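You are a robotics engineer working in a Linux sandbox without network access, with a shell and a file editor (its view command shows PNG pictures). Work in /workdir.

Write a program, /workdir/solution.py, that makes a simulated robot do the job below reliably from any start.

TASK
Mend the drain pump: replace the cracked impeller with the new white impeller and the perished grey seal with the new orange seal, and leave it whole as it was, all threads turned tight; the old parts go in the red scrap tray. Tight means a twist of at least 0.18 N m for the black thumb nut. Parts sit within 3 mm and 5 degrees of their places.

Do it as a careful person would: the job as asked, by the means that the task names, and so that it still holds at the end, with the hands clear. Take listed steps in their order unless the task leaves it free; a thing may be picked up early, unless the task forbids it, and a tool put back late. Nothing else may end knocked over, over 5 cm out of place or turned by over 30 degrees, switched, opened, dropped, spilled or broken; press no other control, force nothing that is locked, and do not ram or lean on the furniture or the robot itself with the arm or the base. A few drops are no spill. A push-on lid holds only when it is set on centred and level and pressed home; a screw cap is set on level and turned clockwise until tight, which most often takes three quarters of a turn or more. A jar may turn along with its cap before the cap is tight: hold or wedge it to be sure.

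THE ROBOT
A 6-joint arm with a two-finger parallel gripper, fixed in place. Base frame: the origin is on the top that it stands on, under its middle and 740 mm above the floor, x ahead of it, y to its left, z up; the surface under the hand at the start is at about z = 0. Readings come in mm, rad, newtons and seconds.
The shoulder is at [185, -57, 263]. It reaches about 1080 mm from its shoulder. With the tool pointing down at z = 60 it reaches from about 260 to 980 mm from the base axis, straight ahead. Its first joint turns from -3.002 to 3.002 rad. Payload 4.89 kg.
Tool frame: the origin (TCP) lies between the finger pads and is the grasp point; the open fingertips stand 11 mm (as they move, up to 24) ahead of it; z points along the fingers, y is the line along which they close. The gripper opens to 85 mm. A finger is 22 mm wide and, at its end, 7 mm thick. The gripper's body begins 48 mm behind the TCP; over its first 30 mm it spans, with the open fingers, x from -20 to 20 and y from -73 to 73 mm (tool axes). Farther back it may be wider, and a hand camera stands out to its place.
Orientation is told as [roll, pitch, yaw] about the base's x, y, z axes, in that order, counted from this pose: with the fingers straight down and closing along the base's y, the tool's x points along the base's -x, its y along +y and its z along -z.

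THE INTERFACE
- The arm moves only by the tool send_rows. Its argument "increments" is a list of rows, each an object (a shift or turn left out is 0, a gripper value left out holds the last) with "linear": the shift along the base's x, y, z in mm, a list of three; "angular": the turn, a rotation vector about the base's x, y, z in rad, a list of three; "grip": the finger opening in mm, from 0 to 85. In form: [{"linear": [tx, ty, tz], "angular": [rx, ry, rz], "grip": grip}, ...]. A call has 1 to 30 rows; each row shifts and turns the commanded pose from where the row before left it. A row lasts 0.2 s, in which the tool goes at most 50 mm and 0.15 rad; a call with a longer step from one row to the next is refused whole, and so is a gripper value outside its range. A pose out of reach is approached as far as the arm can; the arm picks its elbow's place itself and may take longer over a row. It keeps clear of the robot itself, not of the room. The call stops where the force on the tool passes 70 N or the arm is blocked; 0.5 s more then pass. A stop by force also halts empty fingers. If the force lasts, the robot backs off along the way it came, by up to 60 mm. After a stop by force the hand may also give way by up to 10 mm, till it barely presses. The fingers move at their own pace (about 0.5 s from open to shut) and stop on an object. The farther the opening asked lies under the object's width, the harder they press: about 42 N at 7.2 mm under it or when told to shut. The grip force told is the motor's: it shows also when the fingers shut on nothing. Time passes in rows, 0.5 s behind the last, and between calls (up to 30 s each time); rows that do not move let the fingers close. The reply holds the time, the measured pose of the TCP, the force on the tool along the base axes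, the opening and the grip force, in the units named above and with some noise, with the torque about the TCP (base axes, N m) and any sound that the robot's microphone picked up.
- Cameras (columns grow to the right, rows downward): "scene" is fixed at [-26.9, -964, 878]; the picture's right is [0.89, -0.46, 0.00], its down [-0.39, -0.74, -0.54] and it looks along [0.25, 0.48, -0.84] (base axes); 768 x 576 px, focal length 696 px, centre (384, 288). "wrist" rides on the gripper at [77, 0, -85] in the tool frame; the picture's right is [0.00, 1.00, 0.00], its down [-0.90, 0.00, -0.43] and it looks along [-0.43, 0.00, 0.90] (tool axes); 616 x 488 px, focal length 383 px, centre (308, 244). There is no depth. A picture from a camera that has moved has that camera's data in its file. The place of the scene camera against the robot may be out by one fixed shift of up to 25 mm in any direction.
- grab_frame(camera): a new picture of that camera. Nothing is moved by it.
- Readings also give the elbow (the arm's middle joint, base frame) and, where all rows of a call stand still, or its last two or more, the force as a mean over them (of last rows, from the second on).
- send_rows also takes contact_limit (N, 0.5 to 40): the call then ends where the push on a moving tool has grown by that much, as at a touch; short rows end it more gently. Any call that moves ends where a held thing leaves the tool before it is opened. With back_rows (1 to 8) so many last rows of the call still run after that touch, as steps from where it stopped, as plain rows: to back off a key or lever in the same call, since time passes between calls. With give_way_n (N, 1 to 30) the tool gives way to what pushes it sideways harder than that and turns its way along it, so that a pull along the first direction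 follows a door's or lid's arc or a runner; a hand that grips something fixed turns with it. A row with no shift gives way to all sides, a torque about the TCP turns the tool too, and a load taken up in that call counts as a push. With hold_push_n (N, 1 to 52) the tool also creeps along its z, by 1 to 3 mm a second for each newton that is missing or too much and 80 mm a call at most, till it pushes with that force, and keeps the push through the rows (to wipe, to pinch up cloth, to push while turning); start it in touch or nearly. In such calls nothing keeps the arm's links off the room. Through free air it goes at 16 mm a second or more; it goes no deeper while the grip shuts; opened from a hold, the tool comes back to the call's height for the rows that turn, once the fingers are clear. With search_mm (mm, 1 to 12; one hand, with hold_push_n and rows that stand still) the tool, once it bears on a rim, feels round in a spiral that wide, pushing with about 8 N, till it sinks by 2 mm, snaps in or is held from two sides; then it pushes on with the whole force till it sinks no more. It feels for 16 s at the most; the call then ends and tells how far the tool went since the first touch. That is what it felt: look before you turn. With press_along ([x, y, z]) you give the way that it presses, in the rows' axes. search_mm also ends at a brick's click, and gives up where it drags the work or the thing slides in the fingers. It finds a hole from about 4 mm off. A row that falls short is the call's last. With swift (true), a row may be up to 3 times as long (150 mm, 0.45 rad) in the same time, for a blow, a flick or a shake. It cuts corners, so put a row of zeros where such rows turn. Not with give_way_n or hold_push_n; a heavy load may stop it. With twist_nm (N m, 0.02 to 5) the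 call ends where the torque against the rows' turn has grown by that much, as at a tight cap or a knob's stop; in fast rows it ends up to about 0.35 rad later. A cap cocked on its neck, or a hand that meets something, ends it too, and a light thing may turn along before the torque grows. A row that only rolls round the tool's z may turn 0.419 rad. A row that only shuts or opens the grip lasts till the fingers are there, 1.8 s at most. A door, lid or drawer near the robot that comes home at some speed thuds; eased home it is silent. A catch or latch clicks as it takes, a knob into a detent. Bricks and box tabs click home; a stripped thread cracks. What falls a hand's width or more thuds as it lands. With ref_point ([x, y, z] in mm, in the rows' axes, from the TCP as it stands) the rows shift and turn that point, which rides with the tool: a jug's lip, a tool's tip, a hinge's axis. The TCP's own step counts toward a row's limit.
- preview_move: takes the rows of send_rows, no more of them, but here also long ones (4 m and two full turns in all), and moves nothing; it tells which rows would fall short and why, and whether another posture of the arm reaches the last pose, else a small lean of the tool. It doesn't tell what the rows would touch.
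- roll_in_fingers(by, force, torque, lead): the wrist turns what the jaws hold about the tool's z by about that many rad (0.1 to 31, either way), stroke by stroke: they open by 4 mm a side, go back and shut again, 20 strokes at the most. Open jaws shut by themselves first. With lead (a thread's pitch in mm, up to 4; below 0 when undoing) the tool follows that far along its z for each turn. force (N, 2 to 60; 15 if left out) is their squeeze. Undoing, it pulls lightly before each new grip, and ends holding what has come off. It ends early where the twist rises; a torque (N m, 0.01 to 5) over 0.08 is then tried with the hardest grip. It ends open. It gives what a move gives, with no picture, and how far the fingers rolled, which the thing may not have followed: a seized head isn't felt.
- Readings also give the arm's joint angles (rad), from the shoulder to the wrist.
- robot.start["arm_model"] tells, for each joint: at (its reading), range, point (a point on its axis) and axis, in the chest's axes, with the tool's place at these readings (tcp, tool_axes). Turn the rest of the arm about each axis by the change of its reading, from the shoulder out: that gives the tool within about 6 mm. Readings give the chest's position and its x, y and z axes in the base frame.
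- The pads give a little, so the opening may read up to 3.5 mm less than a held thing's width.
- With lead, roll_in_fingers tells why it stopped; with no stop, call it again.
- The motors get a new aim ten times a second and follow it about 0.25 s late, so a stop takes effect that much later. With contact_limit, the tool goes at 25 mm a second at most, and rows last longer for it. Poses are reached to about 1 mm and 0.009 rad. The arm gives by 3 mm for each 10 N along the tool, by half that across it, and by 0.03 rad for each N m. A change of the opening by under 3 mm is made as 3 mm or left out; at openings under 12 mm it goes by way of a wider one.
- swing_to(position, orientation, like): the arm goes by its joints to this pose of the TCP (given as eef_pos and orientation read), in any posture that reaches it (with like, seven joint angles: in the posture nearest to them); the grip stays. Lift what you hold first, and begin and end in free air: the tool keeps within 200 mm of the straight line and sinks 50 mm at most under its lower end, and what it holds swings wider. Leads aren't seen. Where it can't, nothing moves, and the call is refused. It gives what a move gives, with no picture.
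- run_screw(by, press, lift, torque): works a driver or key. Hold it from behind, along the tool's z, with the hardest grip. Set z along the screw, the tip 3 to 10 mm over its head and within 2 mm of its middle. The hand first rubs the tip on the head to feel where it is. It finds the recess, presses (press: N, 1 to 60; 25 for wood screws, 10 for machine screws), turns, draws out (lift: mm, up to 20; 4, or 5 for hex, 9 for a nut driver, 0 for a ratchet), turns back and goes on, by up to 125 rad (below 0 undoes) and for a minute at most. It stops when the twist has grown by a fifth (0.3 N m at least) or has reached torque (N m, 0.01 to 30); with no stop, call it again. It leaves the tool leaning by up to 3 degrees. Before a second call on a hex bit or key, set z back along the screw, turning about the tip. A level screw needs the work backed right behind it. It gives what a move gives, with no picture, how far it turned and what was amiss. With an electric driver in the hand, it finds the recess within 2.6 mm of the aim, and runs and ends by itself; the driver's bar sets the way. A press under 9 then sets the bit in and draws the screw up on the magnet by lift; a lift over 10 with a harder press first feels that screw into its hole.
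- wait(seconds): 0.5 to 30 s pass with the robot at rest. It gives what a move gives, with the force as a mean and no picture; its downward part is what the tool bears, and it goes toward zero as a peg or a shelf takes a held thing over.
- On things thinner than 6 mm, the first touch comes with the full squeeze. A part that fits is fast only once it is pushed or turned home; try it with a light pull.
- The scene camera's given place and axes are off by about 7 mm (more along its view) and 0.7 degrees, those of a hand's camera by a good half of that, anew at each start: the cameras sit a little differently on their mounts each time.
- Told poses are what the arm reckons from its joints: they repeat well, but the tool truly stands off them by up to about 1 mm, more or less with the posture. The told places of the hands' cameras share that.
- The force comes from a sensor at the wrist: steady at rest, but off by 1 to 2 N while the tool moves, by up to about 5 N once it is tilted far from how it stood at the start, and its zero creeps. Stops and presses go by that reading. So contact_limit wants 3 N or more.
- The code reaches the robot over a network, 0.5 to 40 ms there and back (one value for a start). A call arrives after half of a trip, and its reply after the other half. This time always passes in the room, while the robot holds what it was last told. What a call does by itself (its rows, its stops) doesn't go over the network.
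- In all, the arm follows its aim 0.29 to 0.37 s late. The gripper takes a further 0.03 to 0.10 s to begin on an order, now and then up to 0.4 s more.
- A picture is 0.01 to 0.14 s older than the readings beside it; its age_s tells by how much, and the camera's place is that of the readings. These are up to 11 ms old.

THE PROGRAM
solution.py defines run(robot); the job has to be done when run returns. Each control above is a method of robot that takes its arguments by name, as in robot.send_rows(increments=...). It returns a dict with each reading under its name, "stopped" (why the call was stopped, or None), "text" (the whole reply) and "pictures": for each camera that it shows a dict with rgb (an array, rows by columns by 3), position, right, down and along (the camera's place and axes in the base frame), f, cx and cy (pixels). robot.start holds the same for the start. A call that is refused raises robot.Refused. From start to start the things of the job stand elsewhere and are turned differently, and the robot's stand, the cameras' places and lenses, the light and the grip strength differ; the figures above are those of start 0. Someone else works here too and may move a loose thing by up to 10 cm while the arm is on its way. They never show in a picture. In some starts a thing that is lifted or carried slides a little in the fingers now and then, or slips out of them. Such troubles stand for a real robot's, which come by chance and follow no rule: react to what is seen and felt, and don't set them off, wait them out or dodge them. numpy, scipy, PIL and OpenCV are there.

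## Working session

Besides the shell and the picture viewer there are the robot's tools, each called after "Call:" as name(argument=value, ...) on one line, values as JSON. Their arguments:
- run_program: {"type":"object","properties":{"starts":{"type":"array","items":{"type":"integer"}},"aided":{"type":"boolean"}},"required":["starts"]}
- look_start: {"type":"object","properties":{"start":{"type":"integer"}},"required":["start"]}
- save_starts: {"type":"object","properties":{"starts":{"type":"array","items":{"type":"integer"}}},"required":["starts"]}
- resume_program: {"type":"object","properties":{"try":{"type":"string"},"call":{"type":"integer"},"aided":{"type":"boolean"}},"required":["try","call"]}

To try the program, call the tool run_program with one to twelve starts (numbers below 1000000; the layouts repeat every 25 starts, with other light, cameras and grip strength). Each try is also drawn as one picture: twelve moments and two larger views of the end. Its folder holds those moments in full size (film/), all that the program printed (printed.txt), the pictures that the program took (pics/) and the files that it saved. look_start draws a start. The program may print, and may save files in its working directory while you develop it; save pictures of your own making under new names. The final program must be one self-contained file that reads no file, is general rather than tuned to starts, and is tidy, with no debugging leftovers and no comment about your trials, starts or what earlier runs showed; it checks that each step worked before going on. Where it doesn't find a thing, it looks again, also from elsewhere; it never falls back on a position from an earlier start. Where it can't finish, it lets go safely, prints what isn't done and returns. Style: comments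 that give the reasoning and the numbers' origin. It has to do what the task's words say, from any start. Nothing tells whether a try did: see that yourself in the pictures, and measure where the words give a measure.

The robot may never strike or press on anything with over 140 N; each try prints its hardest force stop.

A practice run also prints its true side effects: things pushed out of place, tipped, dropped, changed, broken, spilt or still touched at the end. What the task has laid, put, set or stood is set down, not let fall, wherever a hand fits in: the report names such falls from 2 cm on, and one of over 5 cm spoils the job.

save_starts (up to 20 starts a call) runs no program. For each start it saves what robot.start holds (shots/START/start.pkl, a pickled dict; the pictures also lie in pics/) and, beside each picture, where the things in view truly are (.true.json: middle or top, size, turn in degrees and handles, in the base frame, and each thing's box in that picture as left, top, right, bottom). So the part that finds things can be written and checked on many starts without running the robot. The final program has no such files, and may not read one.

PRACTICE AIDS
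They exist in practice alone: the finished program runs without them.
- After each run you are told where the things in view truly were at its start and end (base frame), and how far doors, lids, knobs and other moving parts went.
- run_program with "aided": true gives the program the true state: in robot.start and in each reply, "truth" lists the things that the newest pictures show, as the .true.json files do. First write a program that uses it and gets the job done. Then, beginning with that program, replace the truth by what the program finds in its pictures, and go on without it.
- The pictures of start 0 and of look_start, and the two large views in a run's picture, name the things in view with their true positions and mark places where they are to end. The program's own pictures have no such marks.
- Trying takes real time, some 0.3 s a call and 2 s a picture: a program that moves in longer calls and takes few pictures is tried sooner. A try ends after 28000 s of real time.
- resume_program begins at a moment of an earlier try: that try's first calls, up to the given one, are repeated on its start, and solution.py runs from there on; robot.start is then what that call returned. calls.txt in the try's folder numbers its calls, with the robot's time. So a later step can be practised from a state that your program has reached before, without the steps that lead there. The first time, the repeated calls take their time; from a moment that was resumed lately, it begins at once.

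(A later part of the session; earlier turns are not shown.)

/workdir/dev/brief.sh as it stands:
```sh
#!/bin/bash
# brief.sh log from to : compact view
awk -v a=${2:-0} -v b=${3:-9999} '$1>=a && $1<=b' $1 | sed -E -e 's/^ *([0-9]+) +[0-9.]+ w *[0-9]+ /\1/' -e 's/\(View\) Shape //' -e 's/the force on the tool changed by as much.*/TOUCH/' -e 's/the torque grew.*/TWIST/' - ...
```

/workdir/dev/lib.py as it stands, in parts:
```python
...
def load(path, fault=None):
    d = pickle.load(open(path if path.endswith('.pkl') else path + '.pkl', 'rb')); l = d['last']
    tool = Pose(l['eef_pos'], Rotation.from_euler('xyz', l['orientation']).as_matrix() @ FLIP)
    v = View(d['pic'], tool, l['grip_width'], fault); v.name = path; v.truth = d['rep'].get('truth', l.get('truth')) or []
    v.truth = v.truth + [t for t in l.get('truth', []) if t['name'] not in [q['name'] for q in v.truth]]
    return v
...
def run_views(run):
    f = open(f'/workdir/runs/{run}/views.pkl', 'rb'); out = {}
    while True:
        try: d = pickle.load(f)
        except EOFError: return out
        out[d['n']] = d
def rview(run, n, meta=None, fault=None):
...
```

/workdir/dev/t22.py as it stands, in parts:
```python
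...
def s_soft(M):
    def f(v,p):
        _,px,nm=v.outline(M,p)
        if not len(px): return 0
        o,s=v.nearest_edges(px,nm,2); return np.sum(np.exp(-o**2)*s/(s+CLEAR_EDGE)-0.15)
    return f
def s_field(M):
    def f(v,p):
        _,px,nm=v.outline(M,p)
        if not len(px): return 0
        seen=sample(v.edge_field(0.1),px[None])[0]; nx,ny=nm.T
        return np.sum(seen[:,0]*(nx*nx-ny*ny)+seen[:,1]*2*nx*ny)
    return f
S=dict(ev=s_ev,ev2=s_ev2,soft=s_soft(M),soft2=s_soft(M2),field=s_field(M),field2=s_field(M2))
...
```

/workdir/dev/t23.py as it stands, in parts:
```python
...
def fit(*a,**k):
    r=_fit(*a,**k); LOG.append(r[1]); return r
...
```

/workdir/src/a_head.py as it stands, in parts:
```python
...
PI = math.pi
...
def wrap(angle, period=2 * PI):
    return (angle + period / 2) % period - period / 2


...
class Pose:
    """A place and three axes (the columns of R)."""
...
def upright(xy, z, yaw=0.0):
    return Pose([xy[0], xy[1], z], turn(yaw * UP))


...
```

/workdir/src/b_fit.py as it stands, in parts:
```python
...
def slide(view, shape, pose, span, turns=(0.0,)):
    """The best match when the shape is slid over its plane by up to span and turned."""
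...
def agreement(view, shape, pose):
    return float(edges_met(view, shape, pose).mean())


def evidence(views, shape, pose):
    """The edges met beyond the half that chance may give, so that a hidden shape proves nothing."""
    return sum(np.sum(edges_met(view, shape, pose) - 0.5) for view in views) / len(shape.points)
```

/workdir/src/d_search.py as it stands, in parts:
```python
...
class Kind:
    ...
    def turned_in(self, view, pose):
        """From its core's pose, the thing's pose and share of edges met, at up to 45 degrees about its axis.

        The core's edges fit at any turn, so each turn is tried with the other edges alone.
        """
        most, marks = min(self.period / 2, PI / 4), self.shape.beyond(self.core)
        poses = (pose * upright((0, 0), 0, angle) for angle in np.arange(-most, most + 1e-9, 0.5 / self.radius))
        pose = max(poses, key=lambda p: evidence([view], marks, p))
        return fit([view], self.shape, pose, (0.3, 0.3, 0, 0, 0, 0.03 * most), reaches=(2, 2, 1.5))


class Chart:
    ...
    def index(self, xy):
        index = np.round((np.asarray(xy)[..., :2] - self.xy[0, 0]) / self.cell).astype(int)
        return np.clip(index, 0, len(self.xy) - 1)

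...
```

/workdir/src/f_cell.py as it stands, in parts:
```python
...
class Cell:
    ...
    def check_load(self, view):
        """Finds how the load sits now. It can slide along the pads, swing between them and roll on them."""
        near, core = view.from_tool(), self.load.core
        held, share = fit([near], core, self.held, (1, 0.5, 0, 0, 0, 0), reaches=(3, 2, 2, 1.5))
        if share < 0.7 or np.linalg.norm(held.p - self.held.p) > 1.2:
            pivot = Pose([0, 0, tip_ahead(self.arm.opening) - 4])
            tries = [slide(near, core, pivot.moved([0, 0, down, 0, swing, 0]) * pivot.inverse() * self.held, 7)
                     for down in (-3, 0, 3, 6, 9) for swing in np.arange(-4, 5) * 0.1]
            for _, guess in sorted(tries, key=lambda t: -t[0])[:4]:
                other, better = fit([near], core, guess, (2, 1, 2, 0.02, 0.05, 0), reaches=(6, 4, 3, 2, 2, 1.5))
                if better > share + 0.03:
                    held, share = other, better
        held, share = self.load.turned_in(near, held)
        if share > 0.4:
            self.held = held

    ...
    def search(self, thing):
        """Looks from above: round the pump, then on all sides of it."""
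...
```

```bash
cd /workdir
python3 - <<'EOF'
def sub(p, a, b):
    s=open(p).read()
    assert s.count(a)==1, (p,a,s.count(a))
    open(p,'w').write(s.replace(a,b))
d='src/d_search.py'
sub(d,'''        most, marks = min(''','''        if not self.period:
            return pose, agreement(view, self.shape, pose)
        most, marks = min(''')
sub(d,'0.03 * most','0.02')
sub(d,'np.arange(-most, most + 1e-9, 0.5','np.arange(-most, most, 0.5')
EOF
python3 dev/t23.py '02[235]*' > /tmp/a.txt & python3 dev/t20.py '02[25]*' > /tmp/b.txt; wait; cat /tmp/a.txt; cat > /tmp/f.py <<'EOF'
import re
for l in open('/tmp/b.txt'):
    m=re.search(r'd \[(.*?)\] spin +(\S+) tilt +(\S+) \[(.*)\]',l); d=list(map(float,m[1].split())); sh=list(map(float,m[4].split()))
    if max(map(abs,d))>1 or abs(float(m[2]))>1.5 or sh[-1]<0.62 or float(m[3])>0.8: print(l.strip())
EOF
python3 /tmp/f.py; wc -l /tmp/b.txt
```

```text
022_start15 24 first thumb nut yaw 0.0 dz 2.3 share 0.51
022_start15 94 second thumb nut yaw 0.0 dz 1.0 share 0.37
022_start15 405 new impeller yaw 0.4 dz 1.0 share 0.89
022_start17 24 first thumb nut yaw 0.0 dz 1.0 share 0.45
022_start17 83 second thumb nut yaw 0.0 dz 0.9 share 0.40
022_start17 299 new impeller yaw 15.6 dz 1.0 share 0.87
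022_start17 488 first thumb nut yaw 0.0 dz 0.7 share 0.51
022_start17 503 second thumb nut yaw 0.0 dz -0.9 share 0.45
022_start18 24 first thumb nut yaw 0.0 dz 0.7 share 0.50
022_start18 82 second thumb nut yaw 0.0 dz 0.7 share 0.39
022_start18 298 new impeller yaw -0.1 dz 1.3 share 0.90
022_start18 363 first thumb nut yaw 0.0 dz 1.8 share 0.90
022_start18 460 first thumb nut yaw 0.0 dz 1.0 share 0.50
022_start18 484 second thumb nut yaw 0.0 dz -1.9 share 0.90
022_start18 518 second thumb nut yaw 0.0 dz -1.2 share 0.45
022_start18 535 first thumb nut yaw 0.0 dz 0.7 share 0.57
022_start18 559 chamber yaw -0.6 dz -0.8 share 0.94
022_start19 24 first thumb nut yaw 0.0 dz 1.9 share 0.46
022_start19 87 second thumb nut yaw 0.0 dz 1.9 share 0.45
022_start19 167 cracked impeller yaw 0.2 dz -1.2 share 0.93
022_start19 364 first thumb nut yaw 0.0 dz 0.7 share 0.78
022_start19 428 second thumb nut yaw 0.0 dz 0.8 share 0.87
022_start19 467 first thumb nut yaw 0.0 dz 1.1 share 0.51
022_start19 494 first thumb nut yaw 0.0 dz 0.6 share 0.51
022_start19 547 first thumb nut yaw 0.0 dz 0.6 share 0.52
022_start19 575 first thumb nut yaw 0.0 dz 0.9 share 0.48
022_start19 600 first thumb nut yaw 0.0 dz 1.6 share 0.45
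022_start20 24 first thumb nut yaw 0.0 dz 1.3 share 0.44
022_start20 83 second thumb nut yaw 0.0 dz 0.7 share 0.36
022_start20 292 new impeller yaw 1.1 dz 1.2 share 0.85
022_start20 456 first thumb nut yaw 0.0 dz 1.2 share 0.45
022_start20 537 second thumb nut yaw 0.0 dz -1.4 share 0.79
022_start20 570 second thumb nut yaw 0.0 dz -0.6 share 0.43
022_start20 622 chamber yaw -0.3 dz 1.5 share 0.90
022_start20 622 first thumb nut yaw 0.0 dz 0.7 share 0.43
022_start21 24 first thumb nut yaw 0.0 dz 1.5 share 0.52
022_start21 81 second thumb nut yaw 0.0 dz 1.8 share 0.46
022_start21 175 cracked impeller yaw 0.1 dz -1.0 share 0.91
022_start21 300 new impeller yaw -2.6 dz 0.6 share 0.92
022_start21 367 first thumb nut yaw 0.0 dz 2.2 share 0.88
022_start21 422 second thumb nut yaw 0.0 dz 1.3 share 0.91
022_start21 461 first thumb nut yaw 0.0 dz 2.9 share 0.54
022_start21 502 first thumb nut yaw 0.0 dz 1.7 share 0.52
022_start21 516 second thumb nut yaw 0.0 dz 0.9 share 0.44
022_start21 530 first thumb nut yaw 0.0 dz 1.4 share 0.55
022_start21 555 chamber yaw -0.9 dz -1.2 share 0.91
022_start21 555 first thumb nut yaw 0.0 dz 1.5 share 0.45
022_start21 555 second thumb nut yaw 0.0 dz 1.4 share 0.48
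022_start22 24 first thumb nut yaw 0.0 dz 0.7 share 0.41
022_start23 24 first thumb nut yaw 0.0 dz 1.3 share 0.45
022_start23 84 second thumb nut yaw 0.0 dz 0.7 share 0.43
022_start23 373 new impeller yaw 0.3 dz 1.4 share 0.88
022_start23 439 first thumb nut yaw 0.0 dz 1.8 share 0.77
022_start23 543 first thumb nut yaw 0.0 dz 2.0 share 0.49
022_start23 579 first thumb nut yaw 0.0 dz 1.0 share 0.52
022_start23 605 first thumb nut yaw 0.0 dz 0.8 share 0.50
022_start23 631 chamber yaw -0.5 dz -1.2 share 0.88
022_start24 24 first thumb nut yaw 0.0 dz 2.0 share 0.46
022_start24 79 second thumb nut yaw 0.0 dz 1.0 share 0.39
022_start24 299 new impeller yaw -0.3 dz 1.0 share 0.93
022_start24 366 first thumb nut yaw 0.0 dz 1.3 share 0.80
022_start24 465 first thumb nut yaw 0.0 dz 1.0 share 0.43
022_start24 560 chamber yaw -0.6 dz -0.8 share 0.89
022_start3 49 first thumb nut yaw 0.0 dz 1.9 share 0.56
022_start3 103 second thumb nut yaw 0.0 dz 1.8 share 0.45
022_start3 180 cracked impeller yaw 0.2 dz -0.7 share 0.92
022_start3 312 new impeller yaw -6.4 dz 0.0 share 0.92
022_start3 385 first thumb nut yaw 0.0 dz 2.4 share 0.79
022_start3 446 second thumb nut yaw 0.0 dz 1.7 share 0.79
022_start3 482 first thumb nut yaw 0.0 dz 2.6 share 0.56
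022_start3 522 first thumb nut yaw 0.0 dz 1.4 share 0.56
022_start3 546 first thumb nut yaw 0.0 dz 1.3 share 0.56
022_start3 571 first thumb nut yaw 0.0 dz 0.9 share 0.52
022_start3 571 second thumb nut yaw 0.0 dz 1.7 share 0.45
022_start8 85 second thumb nut yaw 0.0 dz -0.7 share 0.32
022_start8 266 cracked impeller yaw 0.4 dz 0.7 share 0.88
022_start8 391 new impeller yaw -0.2 dz 2.6 share 0.82
022_start8 465 first thumb nut yaw 0.0 dz -1.5 share 0.80
022_start8 540 second thumb nut yaw 0.0 dz -2.4 share 0.88
022_start8 585 first thumb nut yaw 0.0 dz 0.8 share 0.40
022_start8 599 second thumb nut yaw 0.0 dz -2.9 share 0.45
022_start8 625 second thumb nut yaw 0.0 dz -2.2 share 0.44
022_start8 651 second thumb nut yaw 0.0 dz -2.3 share 0.46
022_start8 663 first thumb nut yaw 0.0 dz 1.0 share 0.51
022_start8 674 first thumb nut yaw 0.0 dz 0.8 share 0.46
022_start8 685 first thumb nut yaw 0.0 dz 1.0 share 0.47
022_start9 25 first thumb nut yaw 0.0 dz 1.3 share 0.52
022_start9 86 second thumb nut yaw 0.0 dz 1.6 share 0.46
022_start9 166 cracked impeller yaw 0.4 dz -0.7 share 0.87
022_start9 374 first thumb nut yaw 0.0 dz 0.6 share 0.82
022_start9 476 first thumb nut yaw 0.0 dz 0.9 share 0.52
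022_start9 491 second thumb nut yaw 0.0 dz -0.9 share 0.49
022_start9 518 second thumb nut yaw 0.0 dz -0.9 share 0.45
022_start9 556 first thumb nut yaw 0.0 dz 2.6 share 0.36
023_start14 432 new impeller yaw 1.9 dz -0.2 share 0.84
023_start7 199 cracked impeller yaw -5.1 dz -0.2 share 0.89
023_start7 438 new impeller yaw 7.0 dz -0.1 share 0.77
025_start25 620 chamber yaw -17.6 dz 0.1 share 0.92
025_start39 336 new impeller yaw -13.2 dz 0.1 share 0.91
025_start43 297 new impeller yaw -13.6 dz -0.0 share 0.90
first thumb nut 179 [0.3  0.33 0.34 0.34]
second thumb nut 167 [0.32 0.32 0.33 0.33]
chamber 63 [0.82 0.85 0.86 0.87]
cracked impeller 39 [0.81 0.84 0.86 0.86]
perished seal 74 [0.46 0.46 0.47 0.47]
new seal 36 [0.63 0.91 0.92 0.93]
new impeller 36 [0.77 0.82 0.84 0.84]
022_start15 70 first thumb  d [ 0.78 -0.53 -1.14] spin   0.0 tilt  0.8 [0.67 0.69 0.69 0.76 0.62] 0.2s
022_start15 257 perished sea d [-1.08 -0.85  0.  ] spin  -0.0 tilt  0.0 [0.89 0.68 0.87 0.67 0.61] 0.3s
022_start15 263 perished sea d [-10.     0.36   7.51] spin   0.2 tilt 17.6 [0.41 0.72 0.73 0.73 0.73] 0.3s
022_start15 276 perished sea d [-3.68 -5.72  1.78] spin  -0.5 tilt  1.3 [0.38 0.81 0.81 0.8  0.79] 0.2s
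022_start15 282 perished sea d [ 6.18  4.31 -9.48] spin  -0.1 tilt  8.8 [0.6  0.84 0.84 0.53 0.62] 0.2s
022_start15 342 new seal     d [1.07 0.08 0.  ] spin  -0.0 tilt  0.0 [0.93] 0.0s
022_start15 455 first thumb  d [-0.12  0.64 -0.52] spin  -0.0 tilt  1.3 [0.69 0.75 0.75 0.75 0.75] 0.2s
022_start17 64 first thumb  d [-0.77  0.17 -0.42] spin   0.0 tilt  1.7 [0.67 0.77 0.77 0.77 0.77] 0.2s
022_start17 70 first thumb  d [-1.14 -0.    0.  ] spin  -0.0 tilt  0.0 [0.75] 0.0s
022_start17 125 second thumb d [ 0.51  0.09 -2.14] spin  -0.0 tilt  0.1 [0.64 0.76 0.76 0.76 0.76] 0.2s
022_start17 154 chamber      d [-1.   -0.19  0.41] spin  -4.0 tilt  1.4 [0.45 0.88 0.88 0.88 0.47 0.95] 0.5s yawerr -0.0 tilt 1.4/2
022_start17 289 new impeller d [0.09 0.37 0.32] spin  12.7 tilt  1.1 [0.69 0.77 0.78 0.78 0.78 0.75] 0.2s yawerr 0.6 tilt 0.9/0
022_start17 319 chamber      d [-0.17  0.16  0.  ] spin  -2.3 tilt  0.0 [0.9  0.91] 0.2s yawerr -0.4 tilt 0.0/0
022_start19 234 new seal     d [1.15 0.31 0.  ] spin   0.0 tilt  0.0 [0.97] 0.0s
022_start20 65 first thumb  d [ 1.19  0.1  -2.16] spin   0.0 tilt  0.5 [0.6  0.78 0.78 0.78 0.78] 0.2s
022_start20 178 cracked impe d [0.83 0.53 0.12] spin   0.2 tilt  2.7 [0.68 0.77 0.77 0.74 0.77 0.8 ] 0.2s yawerr 0.1 tilt 3.3/3
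022_start24 61 first thumb  d [ 0.91 -0.26 -1.83] spin   0.0 tilt  0.8 [0.62 0.75 0.75 0.75 0.61] 0.2s
022_start24 67 first thumb  d [-1.56  0.43  1.23] spin  -0.0 tilt  1.7 [0.69 0.71 0.76 0.71 0.73] 0.2s
022_start24 240 new seal     d [ 1.22 -0.03  0.  ] spin  -0.0 tilt  0.0 [0.95 0.95 0.95 0.95 0.95] 0.3s
022_start24 284 new impeller d [-0.78 -0.22  2.72] spin  -0.7 tilt  2.1 [0.68 0.74 0.74 0.74 0.6  0.78] 0.2s yawerr -0.4 tilt 2.1/0
022_start24 289 new impeller d [ 0.87  0.14 -3.25] spin   0.1 tilt  2.0 [0.68 0.75 0.75 0.75 0.75 0.8 ] 0.2s yawerr -0.4 tilt 0.3/0
022_start8 67 first thumb  d [ 0.28 -0.05 -1.25] spin   0.0 tilt  1.0 [0.69 0.75 0.73 0.76 0.75] 0.2s
022_start8 271 cracked impe d [-1.5   0.21 -0.46] spin  -0.1 tilt  0.2 [0.7  0.71 0.73 0.71 0.71 0.76] 0.2s yawerr 0.4 tilt 0.2/0
022_start8 337 new seal     d [ 0.94  0.15 -0.05] spin  -0.0 tilt  3.2 [0.69 0.95 0.95 0.96 0.96] 0.3s
022_start9 67 first thumb  d [ 1.15 -0.03 -2.01] spin   0.0 tilt  1.0 [0.61 0.78 0.78 0.64 0.78] 0.2s
022_start9 318 chamber      d [-1.09  0.51 -0.12] spin   4.3 tilt  1.7 [0.57 0.84 0.85 0.84 0.84 0.92] 0.5s yawerr 0.4 tilt 1.7/2
025_start25 258 perished sea d [ 1.9   0.18 -1.92] spin  -0.2 tilt  1.8 [0.51 0.84 0.83 0.83 0.67] 0.3s
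025_start25 377 chamber      d [ 1.71  0.46 -0.  ] spin  -3.8 tilt  2.4 [0.53 0.66 0.96 0.95 0.96 0.95] 0.5s
025_start25 384 chamber      d [-0.24 -0.11  0.  ] spin  -4.8 tilt  0.0 [0.94 0.92] 0.2s
025_start25 392 chamber      d [ 0.21  0.52 -1.07] spin  -3.7 tilt  0.6 [0.69 0.92 0.92 0.92 0.61 0.94] 0.5s
025_start25 400 chamber      d [ 2.31 -0.26 -0.28] spin  -1.5 tilt  2.3 [0.49 0.66 0.93 0.93 0.58 0.92] 0.4s
025_start26 69 first thumb  d [-0.41  0.41 -0.74] spin   0.0 tilt  2.1 [0.62 0.76 0.76 0.76 0.52] 0.2s
025_start26 125 second thumb d [-0.23  0.21 -0.47] spin  -0.0 tilt  1.4 [0.64 0.76 0.76 0.76 0.76] 0.2s
025_start27 60 first thumb  d [ 1.08  0.27 -1.38] spin  -0.0 tilt  0.5 [0.66 0.79 0.74 0.81 0.65] 0.2s
025_start27 67 first thumb  d [-0.25 -0.24 -5.95] spin  -0.0 tilt  0.6 [0.15 0.96 0.96 0.96 0.96] 0.2s
025_start28 245 new seal     d [-1.08 -0.62  0.  ] spin   0.0 tilt  0.0 [0.98 0.98 0.98 0.98 0.98] 0.3s
025_start29 219 perished sea d [ 1.19 -0.02  0.  ] spin  -0.0 tilt  0.0 [0.87] 0.0s
025_start29 303 new impeller d [-0.19  0.17  0.  ] spin -12.7 tilt  0.0 [0.77 0.7 ] 0.0s
025_start31 295 new impeller d [-0.95 -0.05  2.49] spin   0.3 tilt  1.7 [0.68 0.74 0.72 0.74 0.72 0.72] 0.2s
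025_start31 300 new impeller d [ 1.85 -0.   -3.38] spin  -0.1 tilt  1.4 [0.47 0.74 0.75 0.74 0.75 0.71] 0.2s
025_start37 125 second thumb d [ 0.37 -0.07 -1.64] spin   0.0 tilt  0.7 [0.67 0.79 0.78 0.87 0.78] 0.2s
025_start39 326 new impeller d [ 0.06 -0.18  0.  ] spin -12.1 tilt  0.0 [0.79 0.79] 0.0s
025_start39 361 chamber      d [-1.67 -0.53 -0.25] spin  -1.7 tilt  2.1 [0.57 0.88 0.88 0.88 0.36 0.95] 0.5s
025_start43 123 second thumb d [-0.   -0.06 -3.33] spin  -0.0 tilt  1.5 [0.44 0.79 0.9  0.81 0.81] 0.2s
025_start43 287 new impeller d [-0.32 -0.02  0.  ] spin -12.8 tilt  0.0 [0.72 0.8 ] 0.0s
025_start47 76 first thumb  d [ 0.65 -0.22 -1.35] spin   0.0 tilt  0.8 [0.64 0.85 0.79 0.85 0.85] 0.2s
523 /tmp/b.txt
```

```bash
cd /workdir
python3 - <<'EOF'
s=open('dev/t22.py').read()
a=s.index("S=dict(")
s=s[:a]+'''S=dict(ev=s_ev,soft=s_soft(M),field=s_field(M),slide=lambda v,p: slide(v,M,p,0)[0])
res={}; metas={}; rng=np.random.default_rng(0)
for run,n,kind,name,p,R,yaw in pickle.load(open('/tmp/imp.pkl','rb')):
    metas.setdefault(run,None); metas[run]=metas[run] or run_views(run)
    v=rview(run,n,metas[run])
    for rep in range(3):
      pose=Pose(p+rng.normal(0,0.15,3),R); A=np.arange(-PI/4,PI/4,0.03)+rng.uniform(0,0.03)
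      for k,f in S.items():
        Q=[pose*upright((0,0),0,a) for a in A]; sc=np.array([f(v,q) for q in Q]); e=np.abs([math.degrees(wrap(b.yaw-yaw,PI/2)) for b in Q])
        res.setdefault((kind,k),[]).append((sc[e<3].max()-sc[e>4].max())/sc.std())
for k,e in sorted(res.items()): print(k,len(e),np.sort(e)[:10],np.median(e))
'''
open('dev/t22.py','w').write(s)
EOF
python3 dev/t22.py
```

```text
('hand', 'ev') 513 [-1.08 -1.02 -0.56 -0.5  -0.34 -0.23 -0.22 -0.07 -0.06  0.18] 2.3745672240519164
('hand', 'field') 513 [-0.21  0.03  0.12  0.25  0.29  0.29  0.72  0.76  0.82  0.84] 2.4033423959439117
('hand', 'slide') 513 [0.   0.18 0.23 0.4  0.41 0.45 0.47 0.47 0.47 0.5 ] 1.8501208339050328
('hand', 'soft') 513 [-0.44  0.04  0.08  0.21  0.34  0.68  0.69  0.84  0.87  0.94] 3.0665202647577527
('seat', 'ev') 237 [0.81 0.9  0.91 0.93 1.19 1.22 1.25 1.27 1.31 1.37] 2.4787948513465503
('seat', 'field') 237 [0.51 0.6  0.62 0.7  0.72 0.73 0.74 0.78 0.79 0.85] 1.7063291377969518
('seat', 'slide') 237 [0.68 0.73 0.75 0.78 0.79 0.79 0.8  0.81 0.82 0.83] 1.389963006475642
('seat', 'soft') 237 [0.72 1.26 1.38 1.51 1.56 1.62 1.68 1.76 1.77 1.79] 3.0014880183780295
```

```bash
cd /workdir
python3 - <<'EOF'
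def sub(p, a, b):
    s=open(p).read()
    assert s.count(a)==1, (p,a,s.count(a))
    open(p,'w').write(s.replace(a,b))
sub('src/d_search.py','key=lambda p: evidence([view], marks, p))','key=lambda p: slide(view, marks, p, 0)[0])')
sub('src/f_cell.py','''            for _, guess in sorted(tries, key=lambda t: -t[0])[:4]:
                other, better = fit([near], core, guess, (2, 1, 2, 0.02, 0.05, 0), reaches=(6, 4, 3, 2, 2, 1.5))
                if better > share + 0.03:
                    held, share = other, better
''','''            fits = [fit([near], core, guess, (2, 1, 2, 0.02, 0.05, 0), reaches=(6, 4, 3, 2, 2, 1.5))
                    for _, guess in sorted(tries, key=lambda t: -t[0])[:4]]
            # A freer fit always meets a few edges more.
            held, _ = max(fits + [(held, share + 0.07)], key=lambda f: f[1])
''')
EOF
sed -i "s/LOG\[-1\]/SH[-1]/g; s/^res={}/res={}; SH=[]; _t=Kind.turned_in\ndef _w(s,v,p):\n    r=_t(s,v,p); SH.append(r[1]); return r\nKind.turned_in=_w/" dev/t23.py
python3 dev/t23.py '02[35]*' > /tmp/a.txt & python3 dev/t20.py '02[25]*' chamber,impeller > /tmp/b.txt; wait; cat /tmp/a.txt; python3 /tmp/f.py; dev/build.sh
```

```text
023_start14 432 new impeller yaw 1.9 dz -0.2 share 0.84
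023_start7 199 cracked impeller yaw -5.1 dz -0.2 share 0.89
023_start7 438 new impeller yaw 7.0 dz -0.1 share 0.77
025_start25 620 chamber yaw -17.6 dz 0.1 share 0.92
025_start39 336 new impeller yaw -13.2 dz 0.1 share 0.91
025_start43 297 new impeller yaw -13.6 dz -0.0 share 0.90
first thumb nut 95 [0.67 0.67 0.67 0.7 ]
second thumb nut 99 [0.73 0.74 0.76 0.76]
chamber 39 [0.82 0.85 0.88 0.88]
cracked impeller 27 [0.81 0.84 0.86 0.86]
perished seal 50 [0.87 0.88 0.88 0.88]
new seal 24 [0.91 0.92 0.93 0.93]
new impeller 24 [0.77 0.84 0.84 0.85]
022_start17 154 chamber      d [-1.   -0.19  0.41] spin  -4.0 tilt  1.4 [0.45 0.88 0.88 0.88 0.47 0.95] 0.4s yawerr -0.0 tilt 1.4/2
022_start17 289 new impeller d [0.09 0.37 0.34] spin  12.9 tilt  1.1 [0.69 0.77 0.78 0.78 0.78 0.72] 0.2s yawerr 0.8 tilt 1.0/0
022_start17 319 chamber      d [-0.17  0.16  0.  ] spin  -2.3 tilt  0.0 [0.9  0.91] 0.2s yawerr -0.4 tilt 0.0/0
022_start20 178 cracked impe d [0.82 0.53 0.12] spin   0.4 tilt  2.7 [0.67 0.77 0.77 0.75 0.77 0.8 ] 0.2s yawerr 0.1 tilt 3.2/3
022_start8 271 cracked impe d [-1.8   0.23  0.  ] spin  -0.1 tilt  0.0 [0.7  0.71 0.73 0.71 0.71 0.74] 0.2s yawerr 0.4 tilt 0.0/0
022_start9 318 chamber      d [-1.09  0.5  -0.12] spin   4.3 tilt  1.7 [0.57 0.84 0.85 0.84 0.84 0.92] 0.5s yawerr 0.4 tilt 1.7/2
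025_start25 377 chamber      d [ 1.71  0.46 -0.  ] spin  -3.8 tilt  2.4 [0.53 0.66 0.96 0.95 0.96 0.95] 0.4s
025_start25 384 chamber      d [-0.24 -0.11  0.  ] spin  -4.8 tilt  0.0 [0.94 0.92] 0.2s
025_start25 392 chamber      d [ 0.21  0.52 -1.07] spin  -3.7 tilt  0.6 [0.69 0.92 0.92 0.92 0.61 0.94] 0.4s
025_start25 400 chamber      d [ 2.31 -0.26 -0.28] spin  -1.5 tilt  2.3 [0.49 0.66 0.93 0.93 0.58 0.92] 0.4s
025_start39 326 new impeller d [ 0.06 -0.18  0.  ] spin -12.1 tilt  0.0 [0.79 0.79] 0.1s
025_start39 361 chamber      d [-1.67 -0.53 -0.25] spin  -1.7 tilt  2.1 [0.57 0.88 0.88 0.88 0.36 0.95] 0.4s
025_start43 287 new impeller d [-0.32 -0.02  0.  ] spin -12.8 tilt  0.0 [0.72 0.8 ] 0.1s
1891 solution.py
```

```bash
cd /workdir; f=runs/025_start28/log.txt;  W=200 dev/brief.sh $f 289 308; f=runs/025_start31/log.txt;  W=200 dev/brief.sh $f 340 358; grep -c "> insert" runs/025*/log.txt; grep -c "search_mm" runs/025*/log.txt
```

```text
289      = fit <0.5 0.1 39.0 y3.140 l0.004>v (1,0.50,0,0,0,0.02) -> (<0.9 0.1 39.0 y3.136 l0.004>v,0.81)
290      . 10r [190.0,-361.9,72.7] [-0.003,-0.002,-2.03] F[0.0,-0.4,-0.5] Tz0.01 g14.9/40 j0.45   
290     < feel False
290 > insert new impeller 104.00
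290  > line_up pump
291   . 4r [190.5,-360.6,200.7] [-0.003,-0.003,-2.03] F[0.4,-0.4,-0.7] Tz0.01 g14.9/40 j0.45   
292   . 5r [265.6,-505.0,200.8] [0.0,0.002,-1.885] F[0.0,-0.2,-0.5] Tz0.02 g14.9/40 j0.45   
293   . 5r [265.0,-504.8,157.0] [0.0,-0.01,-1.885] F[0.1,-0.4,0.1] Tz0.03 g14.9/40 j0.45   
294    = fit <0.9 0.1 39.0 y3.136 l0.004>v (1,0.50,0,0,0,0.02) -> (<0.9 -0.2 39.0 y-3.138 l0.004>v,0.79)
294    = fit <266.0 -504.0 0.0 y-1.879 l0.000> -> (<266.2 -504.0 0.0 y-1.878 l0.000>,0.94)
295   . 2r [266.2,-504.7,152.8] [-0.002,0.002,-1.869] F[-0.1,-0.4,0.2] Tz0.03 g14.9/40 j0.44   
296   . 2r [266.2,-505.0,147.8] [-0.009,-0.005,-1.878] F[-0.1,-0.1,-0.2] Tz0.04 g14.9/40 j0.45   
297   . 2r [266.9,-504.8,144.9] [-0.009,-0.005,-1.878] F[-0.2,-0.8,0.1] Tz0.04 g14.9/40 j0.45   
298   . 17r [266.3,-504.4,133.6] [0.004,-0.004,-1.878] F[-0.2,-0.8,-0.3] Tz0.03 g14.9/40 j0.45 in row 12: TOUCH
298  < feel True
299  . 2r [266.3,-504.8,157.6] [-0.009,-0.005,-1.869] F[0.4,-0.3,-0.2] Tz0.01 g14.9/39 j0.44   
299  > line_up pump
300   . 1r [266.7,-505.3,156.4] [-0.004,0.002,-1.878] F[0.7,-0.2,-0.1] Tz0.02 g14.9/39 j0.45   
301    = fit <0.9 -0.2 39.0 y-3.138 l0.004>v (1,0.50,0,0,0,0.02) -> (<0.4 0.2 39.0 y3.141 l0.004>v,0.80)
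301    = fit <266.2 -504.0 0.0 y-1.878 l0.000> -> (<266.2 -504.3 0.0 y-1.878 l0.000>,0.92)
302   . 1r [266.3,-504.5,154.0] [0.002,-0.003,-1.878] F[0.3,-0.9,-0.1] Tz0.02 g14.9/40 j0.45   
303   . 2r [266.2,-504.6,147.7] [-0.009,-0.005,-1.878] F[0.3,-0.4,0.2] Tz0.03 g14.9/40 j0.45   
304   . 2r [265.3,-504.4,144.9] [0.0,-0.003,-1.878] F[-0.1,-0.7,0.2] Tz0.02 g14.9/40 j0.45   
305   . 18r [265.6,-504.4,137.7] [0.0,-0.002,-1.878] F[0.8,-0.4,-0.1] Tz0.03 g14.9/40 j0.45 in row 9: TOUCH
305  < feel True
306  . 5r [266.6,-504.2,128.4] [-0.01,-0.012,-1.878] F[0.68,0.63,6.82] Tz0.02 g14.9/40 j0.46 in row 5: it sank and bears again,or is held from t {'hold_push_n': 8,'search_mm': 3} {'the tool went since
306  > let_go pump
307    . 2r [266.6,-504.2,128.4] [-0.009,-0.012,-1.88] F[-0.47,-0.45,1.03] Tz0.02 g14.9/40 j0.46   
308   . 1r [266.6,-504.2,128.4] [-0.009,-0.012,-1.88] F[-0.27,-0.3,0.25] Tz0.03 g24.3/0 j0.46   
340   . 7r [304.1,-433.1,230.5] [0.005,0.0,-0.745] F[-1.3,0.2,0.0] Tz0.01 g30.7/39 j-0.59   
341   . 3r [304.2,-432.8,207.0] [-0.004,0.002,-0.747] F[-0.9,0.6,0.5] Tz0.02 g30.7/40 j-0.58   
342    = fit <-0.7 -0.0 77.8 y1.568 l0.004>v (1,0.50,0,0,0,0.02) -> (<-0.8 -0.5 77.8 y1.568 l0.004>v,0.95)
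342    = fit <304.5 -433.0 0.0 y-2.315 l0.000> -> (<304.4 -433.1 0.0 y-2.315 l0.000>,0.79)
343   . 2r [304.2,-432.9,202.7] [0.005,0.002,-0.747] F[-0.9,0.2,0.1] Tz0.02 g30.7/39 j-0.58   
344   . 2r [303.5,-432.1,198.4] [0.005,0.002,-0.747] F[-0.3,0.4,0.4] Tz0.00 g30.7/40 j-0.58   
345   . 3r [304.5,-431.7,194.8] [0.005,0.002,-0.747] F[-0.7,0.6,0.5] Tz0.03 g30.7/40 j-0.58   
346   . 30r [304.7,-432.1,158.5] [0.003,0.002,-0.747] F[-0.7,0.0,-0.1] Tz0.02 g30.7/40 j-0.58   
347   . 9r [304.8,-432.3,158.2] [0.003,0.002,-0.747] F[-0.5,0.5,0.7] Tz0.02 g30.7/40 j-0.58 in row 2: TOUCH
347  < feel True
348  . 3r [303.4,-432.2,207.1] [0.005,0.002,-0.747] F[-0.5,0.4,-0.2] Tz-0.02 g30.7/40 j-0.59   
348  > line_up pump
349   . 1r [304.8,-432.4,206.6] [0.005,0.002,-0.747] F[-0.4,-0.2,0.1] Tz-0.02 g30.7/40 j-0.58   
350    = fit <-0.8 -0.5 77.8 y1.568 l0.004>v (1,0.50,0,0,0,0.02) -> (<-1.0 -0.4 77.8 y1.567 l0.004>v,0.92)
350    = fit <304.4 -433.1 0.0 y-2.315 l0.000> -> (<304.4 -433.0 0.0 y-2.314 l0.000>,0.81)
351   . 1r [303.5,-432.4,202.4] [-0.003,0.002,-0.747] F[-0.1,0.2,0.2] Tz0.00 g30.7/39 j-0.58   
352   . 2r [303.6,-432.5,198.0] [0.005,0.002,-0.747] F[-0.7,0.2,0.4] Tz0.01 g30.7/40 j-0.59   
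353   . 3r [303.8,-432.6,195.6] [0.005,0.002,-0.747] F[-0.7,-0.3,0.3] Tz0.02 g30.7/40 j-0.59   
354   . 30r [304.4,-432.6,158.9] [0.005,0.002,-0.747] F[-0.4,0.0,0.3] Tz0.02 g30.7/40 j-0.58   
355   . 9r [304.4,-432.4,152.7] [0.003,0.002,-0.747] F[-0.9,0.2,1.1] Tz0.02 g30.7/40 j-0.58 in row 7: TOUCH
355  < feel True
355  > press 10
356   . 3r [304.5,-432.6,152.7] [0.003,0.002,-0.747] F[-1.07,1.62,6.04] Tz0.02 g30.7/40 j-0.58   
357   . 3r [304.6,-432.6,152.7] [0.002,0.0,-0.747] F[0.78,1.02,10.69] Tz0.00 g30.7/40 j-0.58   
357  > let_go pump
358    . 2r [304.5,-432.6,152.6] [0.002,-0.002,-0.747] F[0.82,1.06,10.6] Tz-0.01 g30.7/40 j-0.58   
runs/025_start25/log.txt:5
runs/025_start26/log.txt:5
runs/025_start27/log.txt:5
runs/025_start28/log.txt:5
runs/025_start29/log.txt:5
runs/025_start30/log.txt:5
runs/025_start31/log.txt:5
runs/025_start37/log.txt:5
runs/025_start39/log.txt:5
runs/025_start40/log.txt:5
runs/025_start43/log.txt:5
runs/025_start47/log.txt:5
runs/025_start25/log.txt:3
runs/025_start26/log.txt:1
runs/025_start27/log.txt:1
runs/025_start28/log.txt:3
runs/025_start29/log.txt:0
runs/025_start30/log.txt:1
runs/025_start31/log.txt:1
runs/025_start37/log.txt:2
runs/025_start39/log.txt:0
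runs/025_start40/log.txt:0
runs/025_start43/log.txt:0
runs/025_start47/log.txt:0
```

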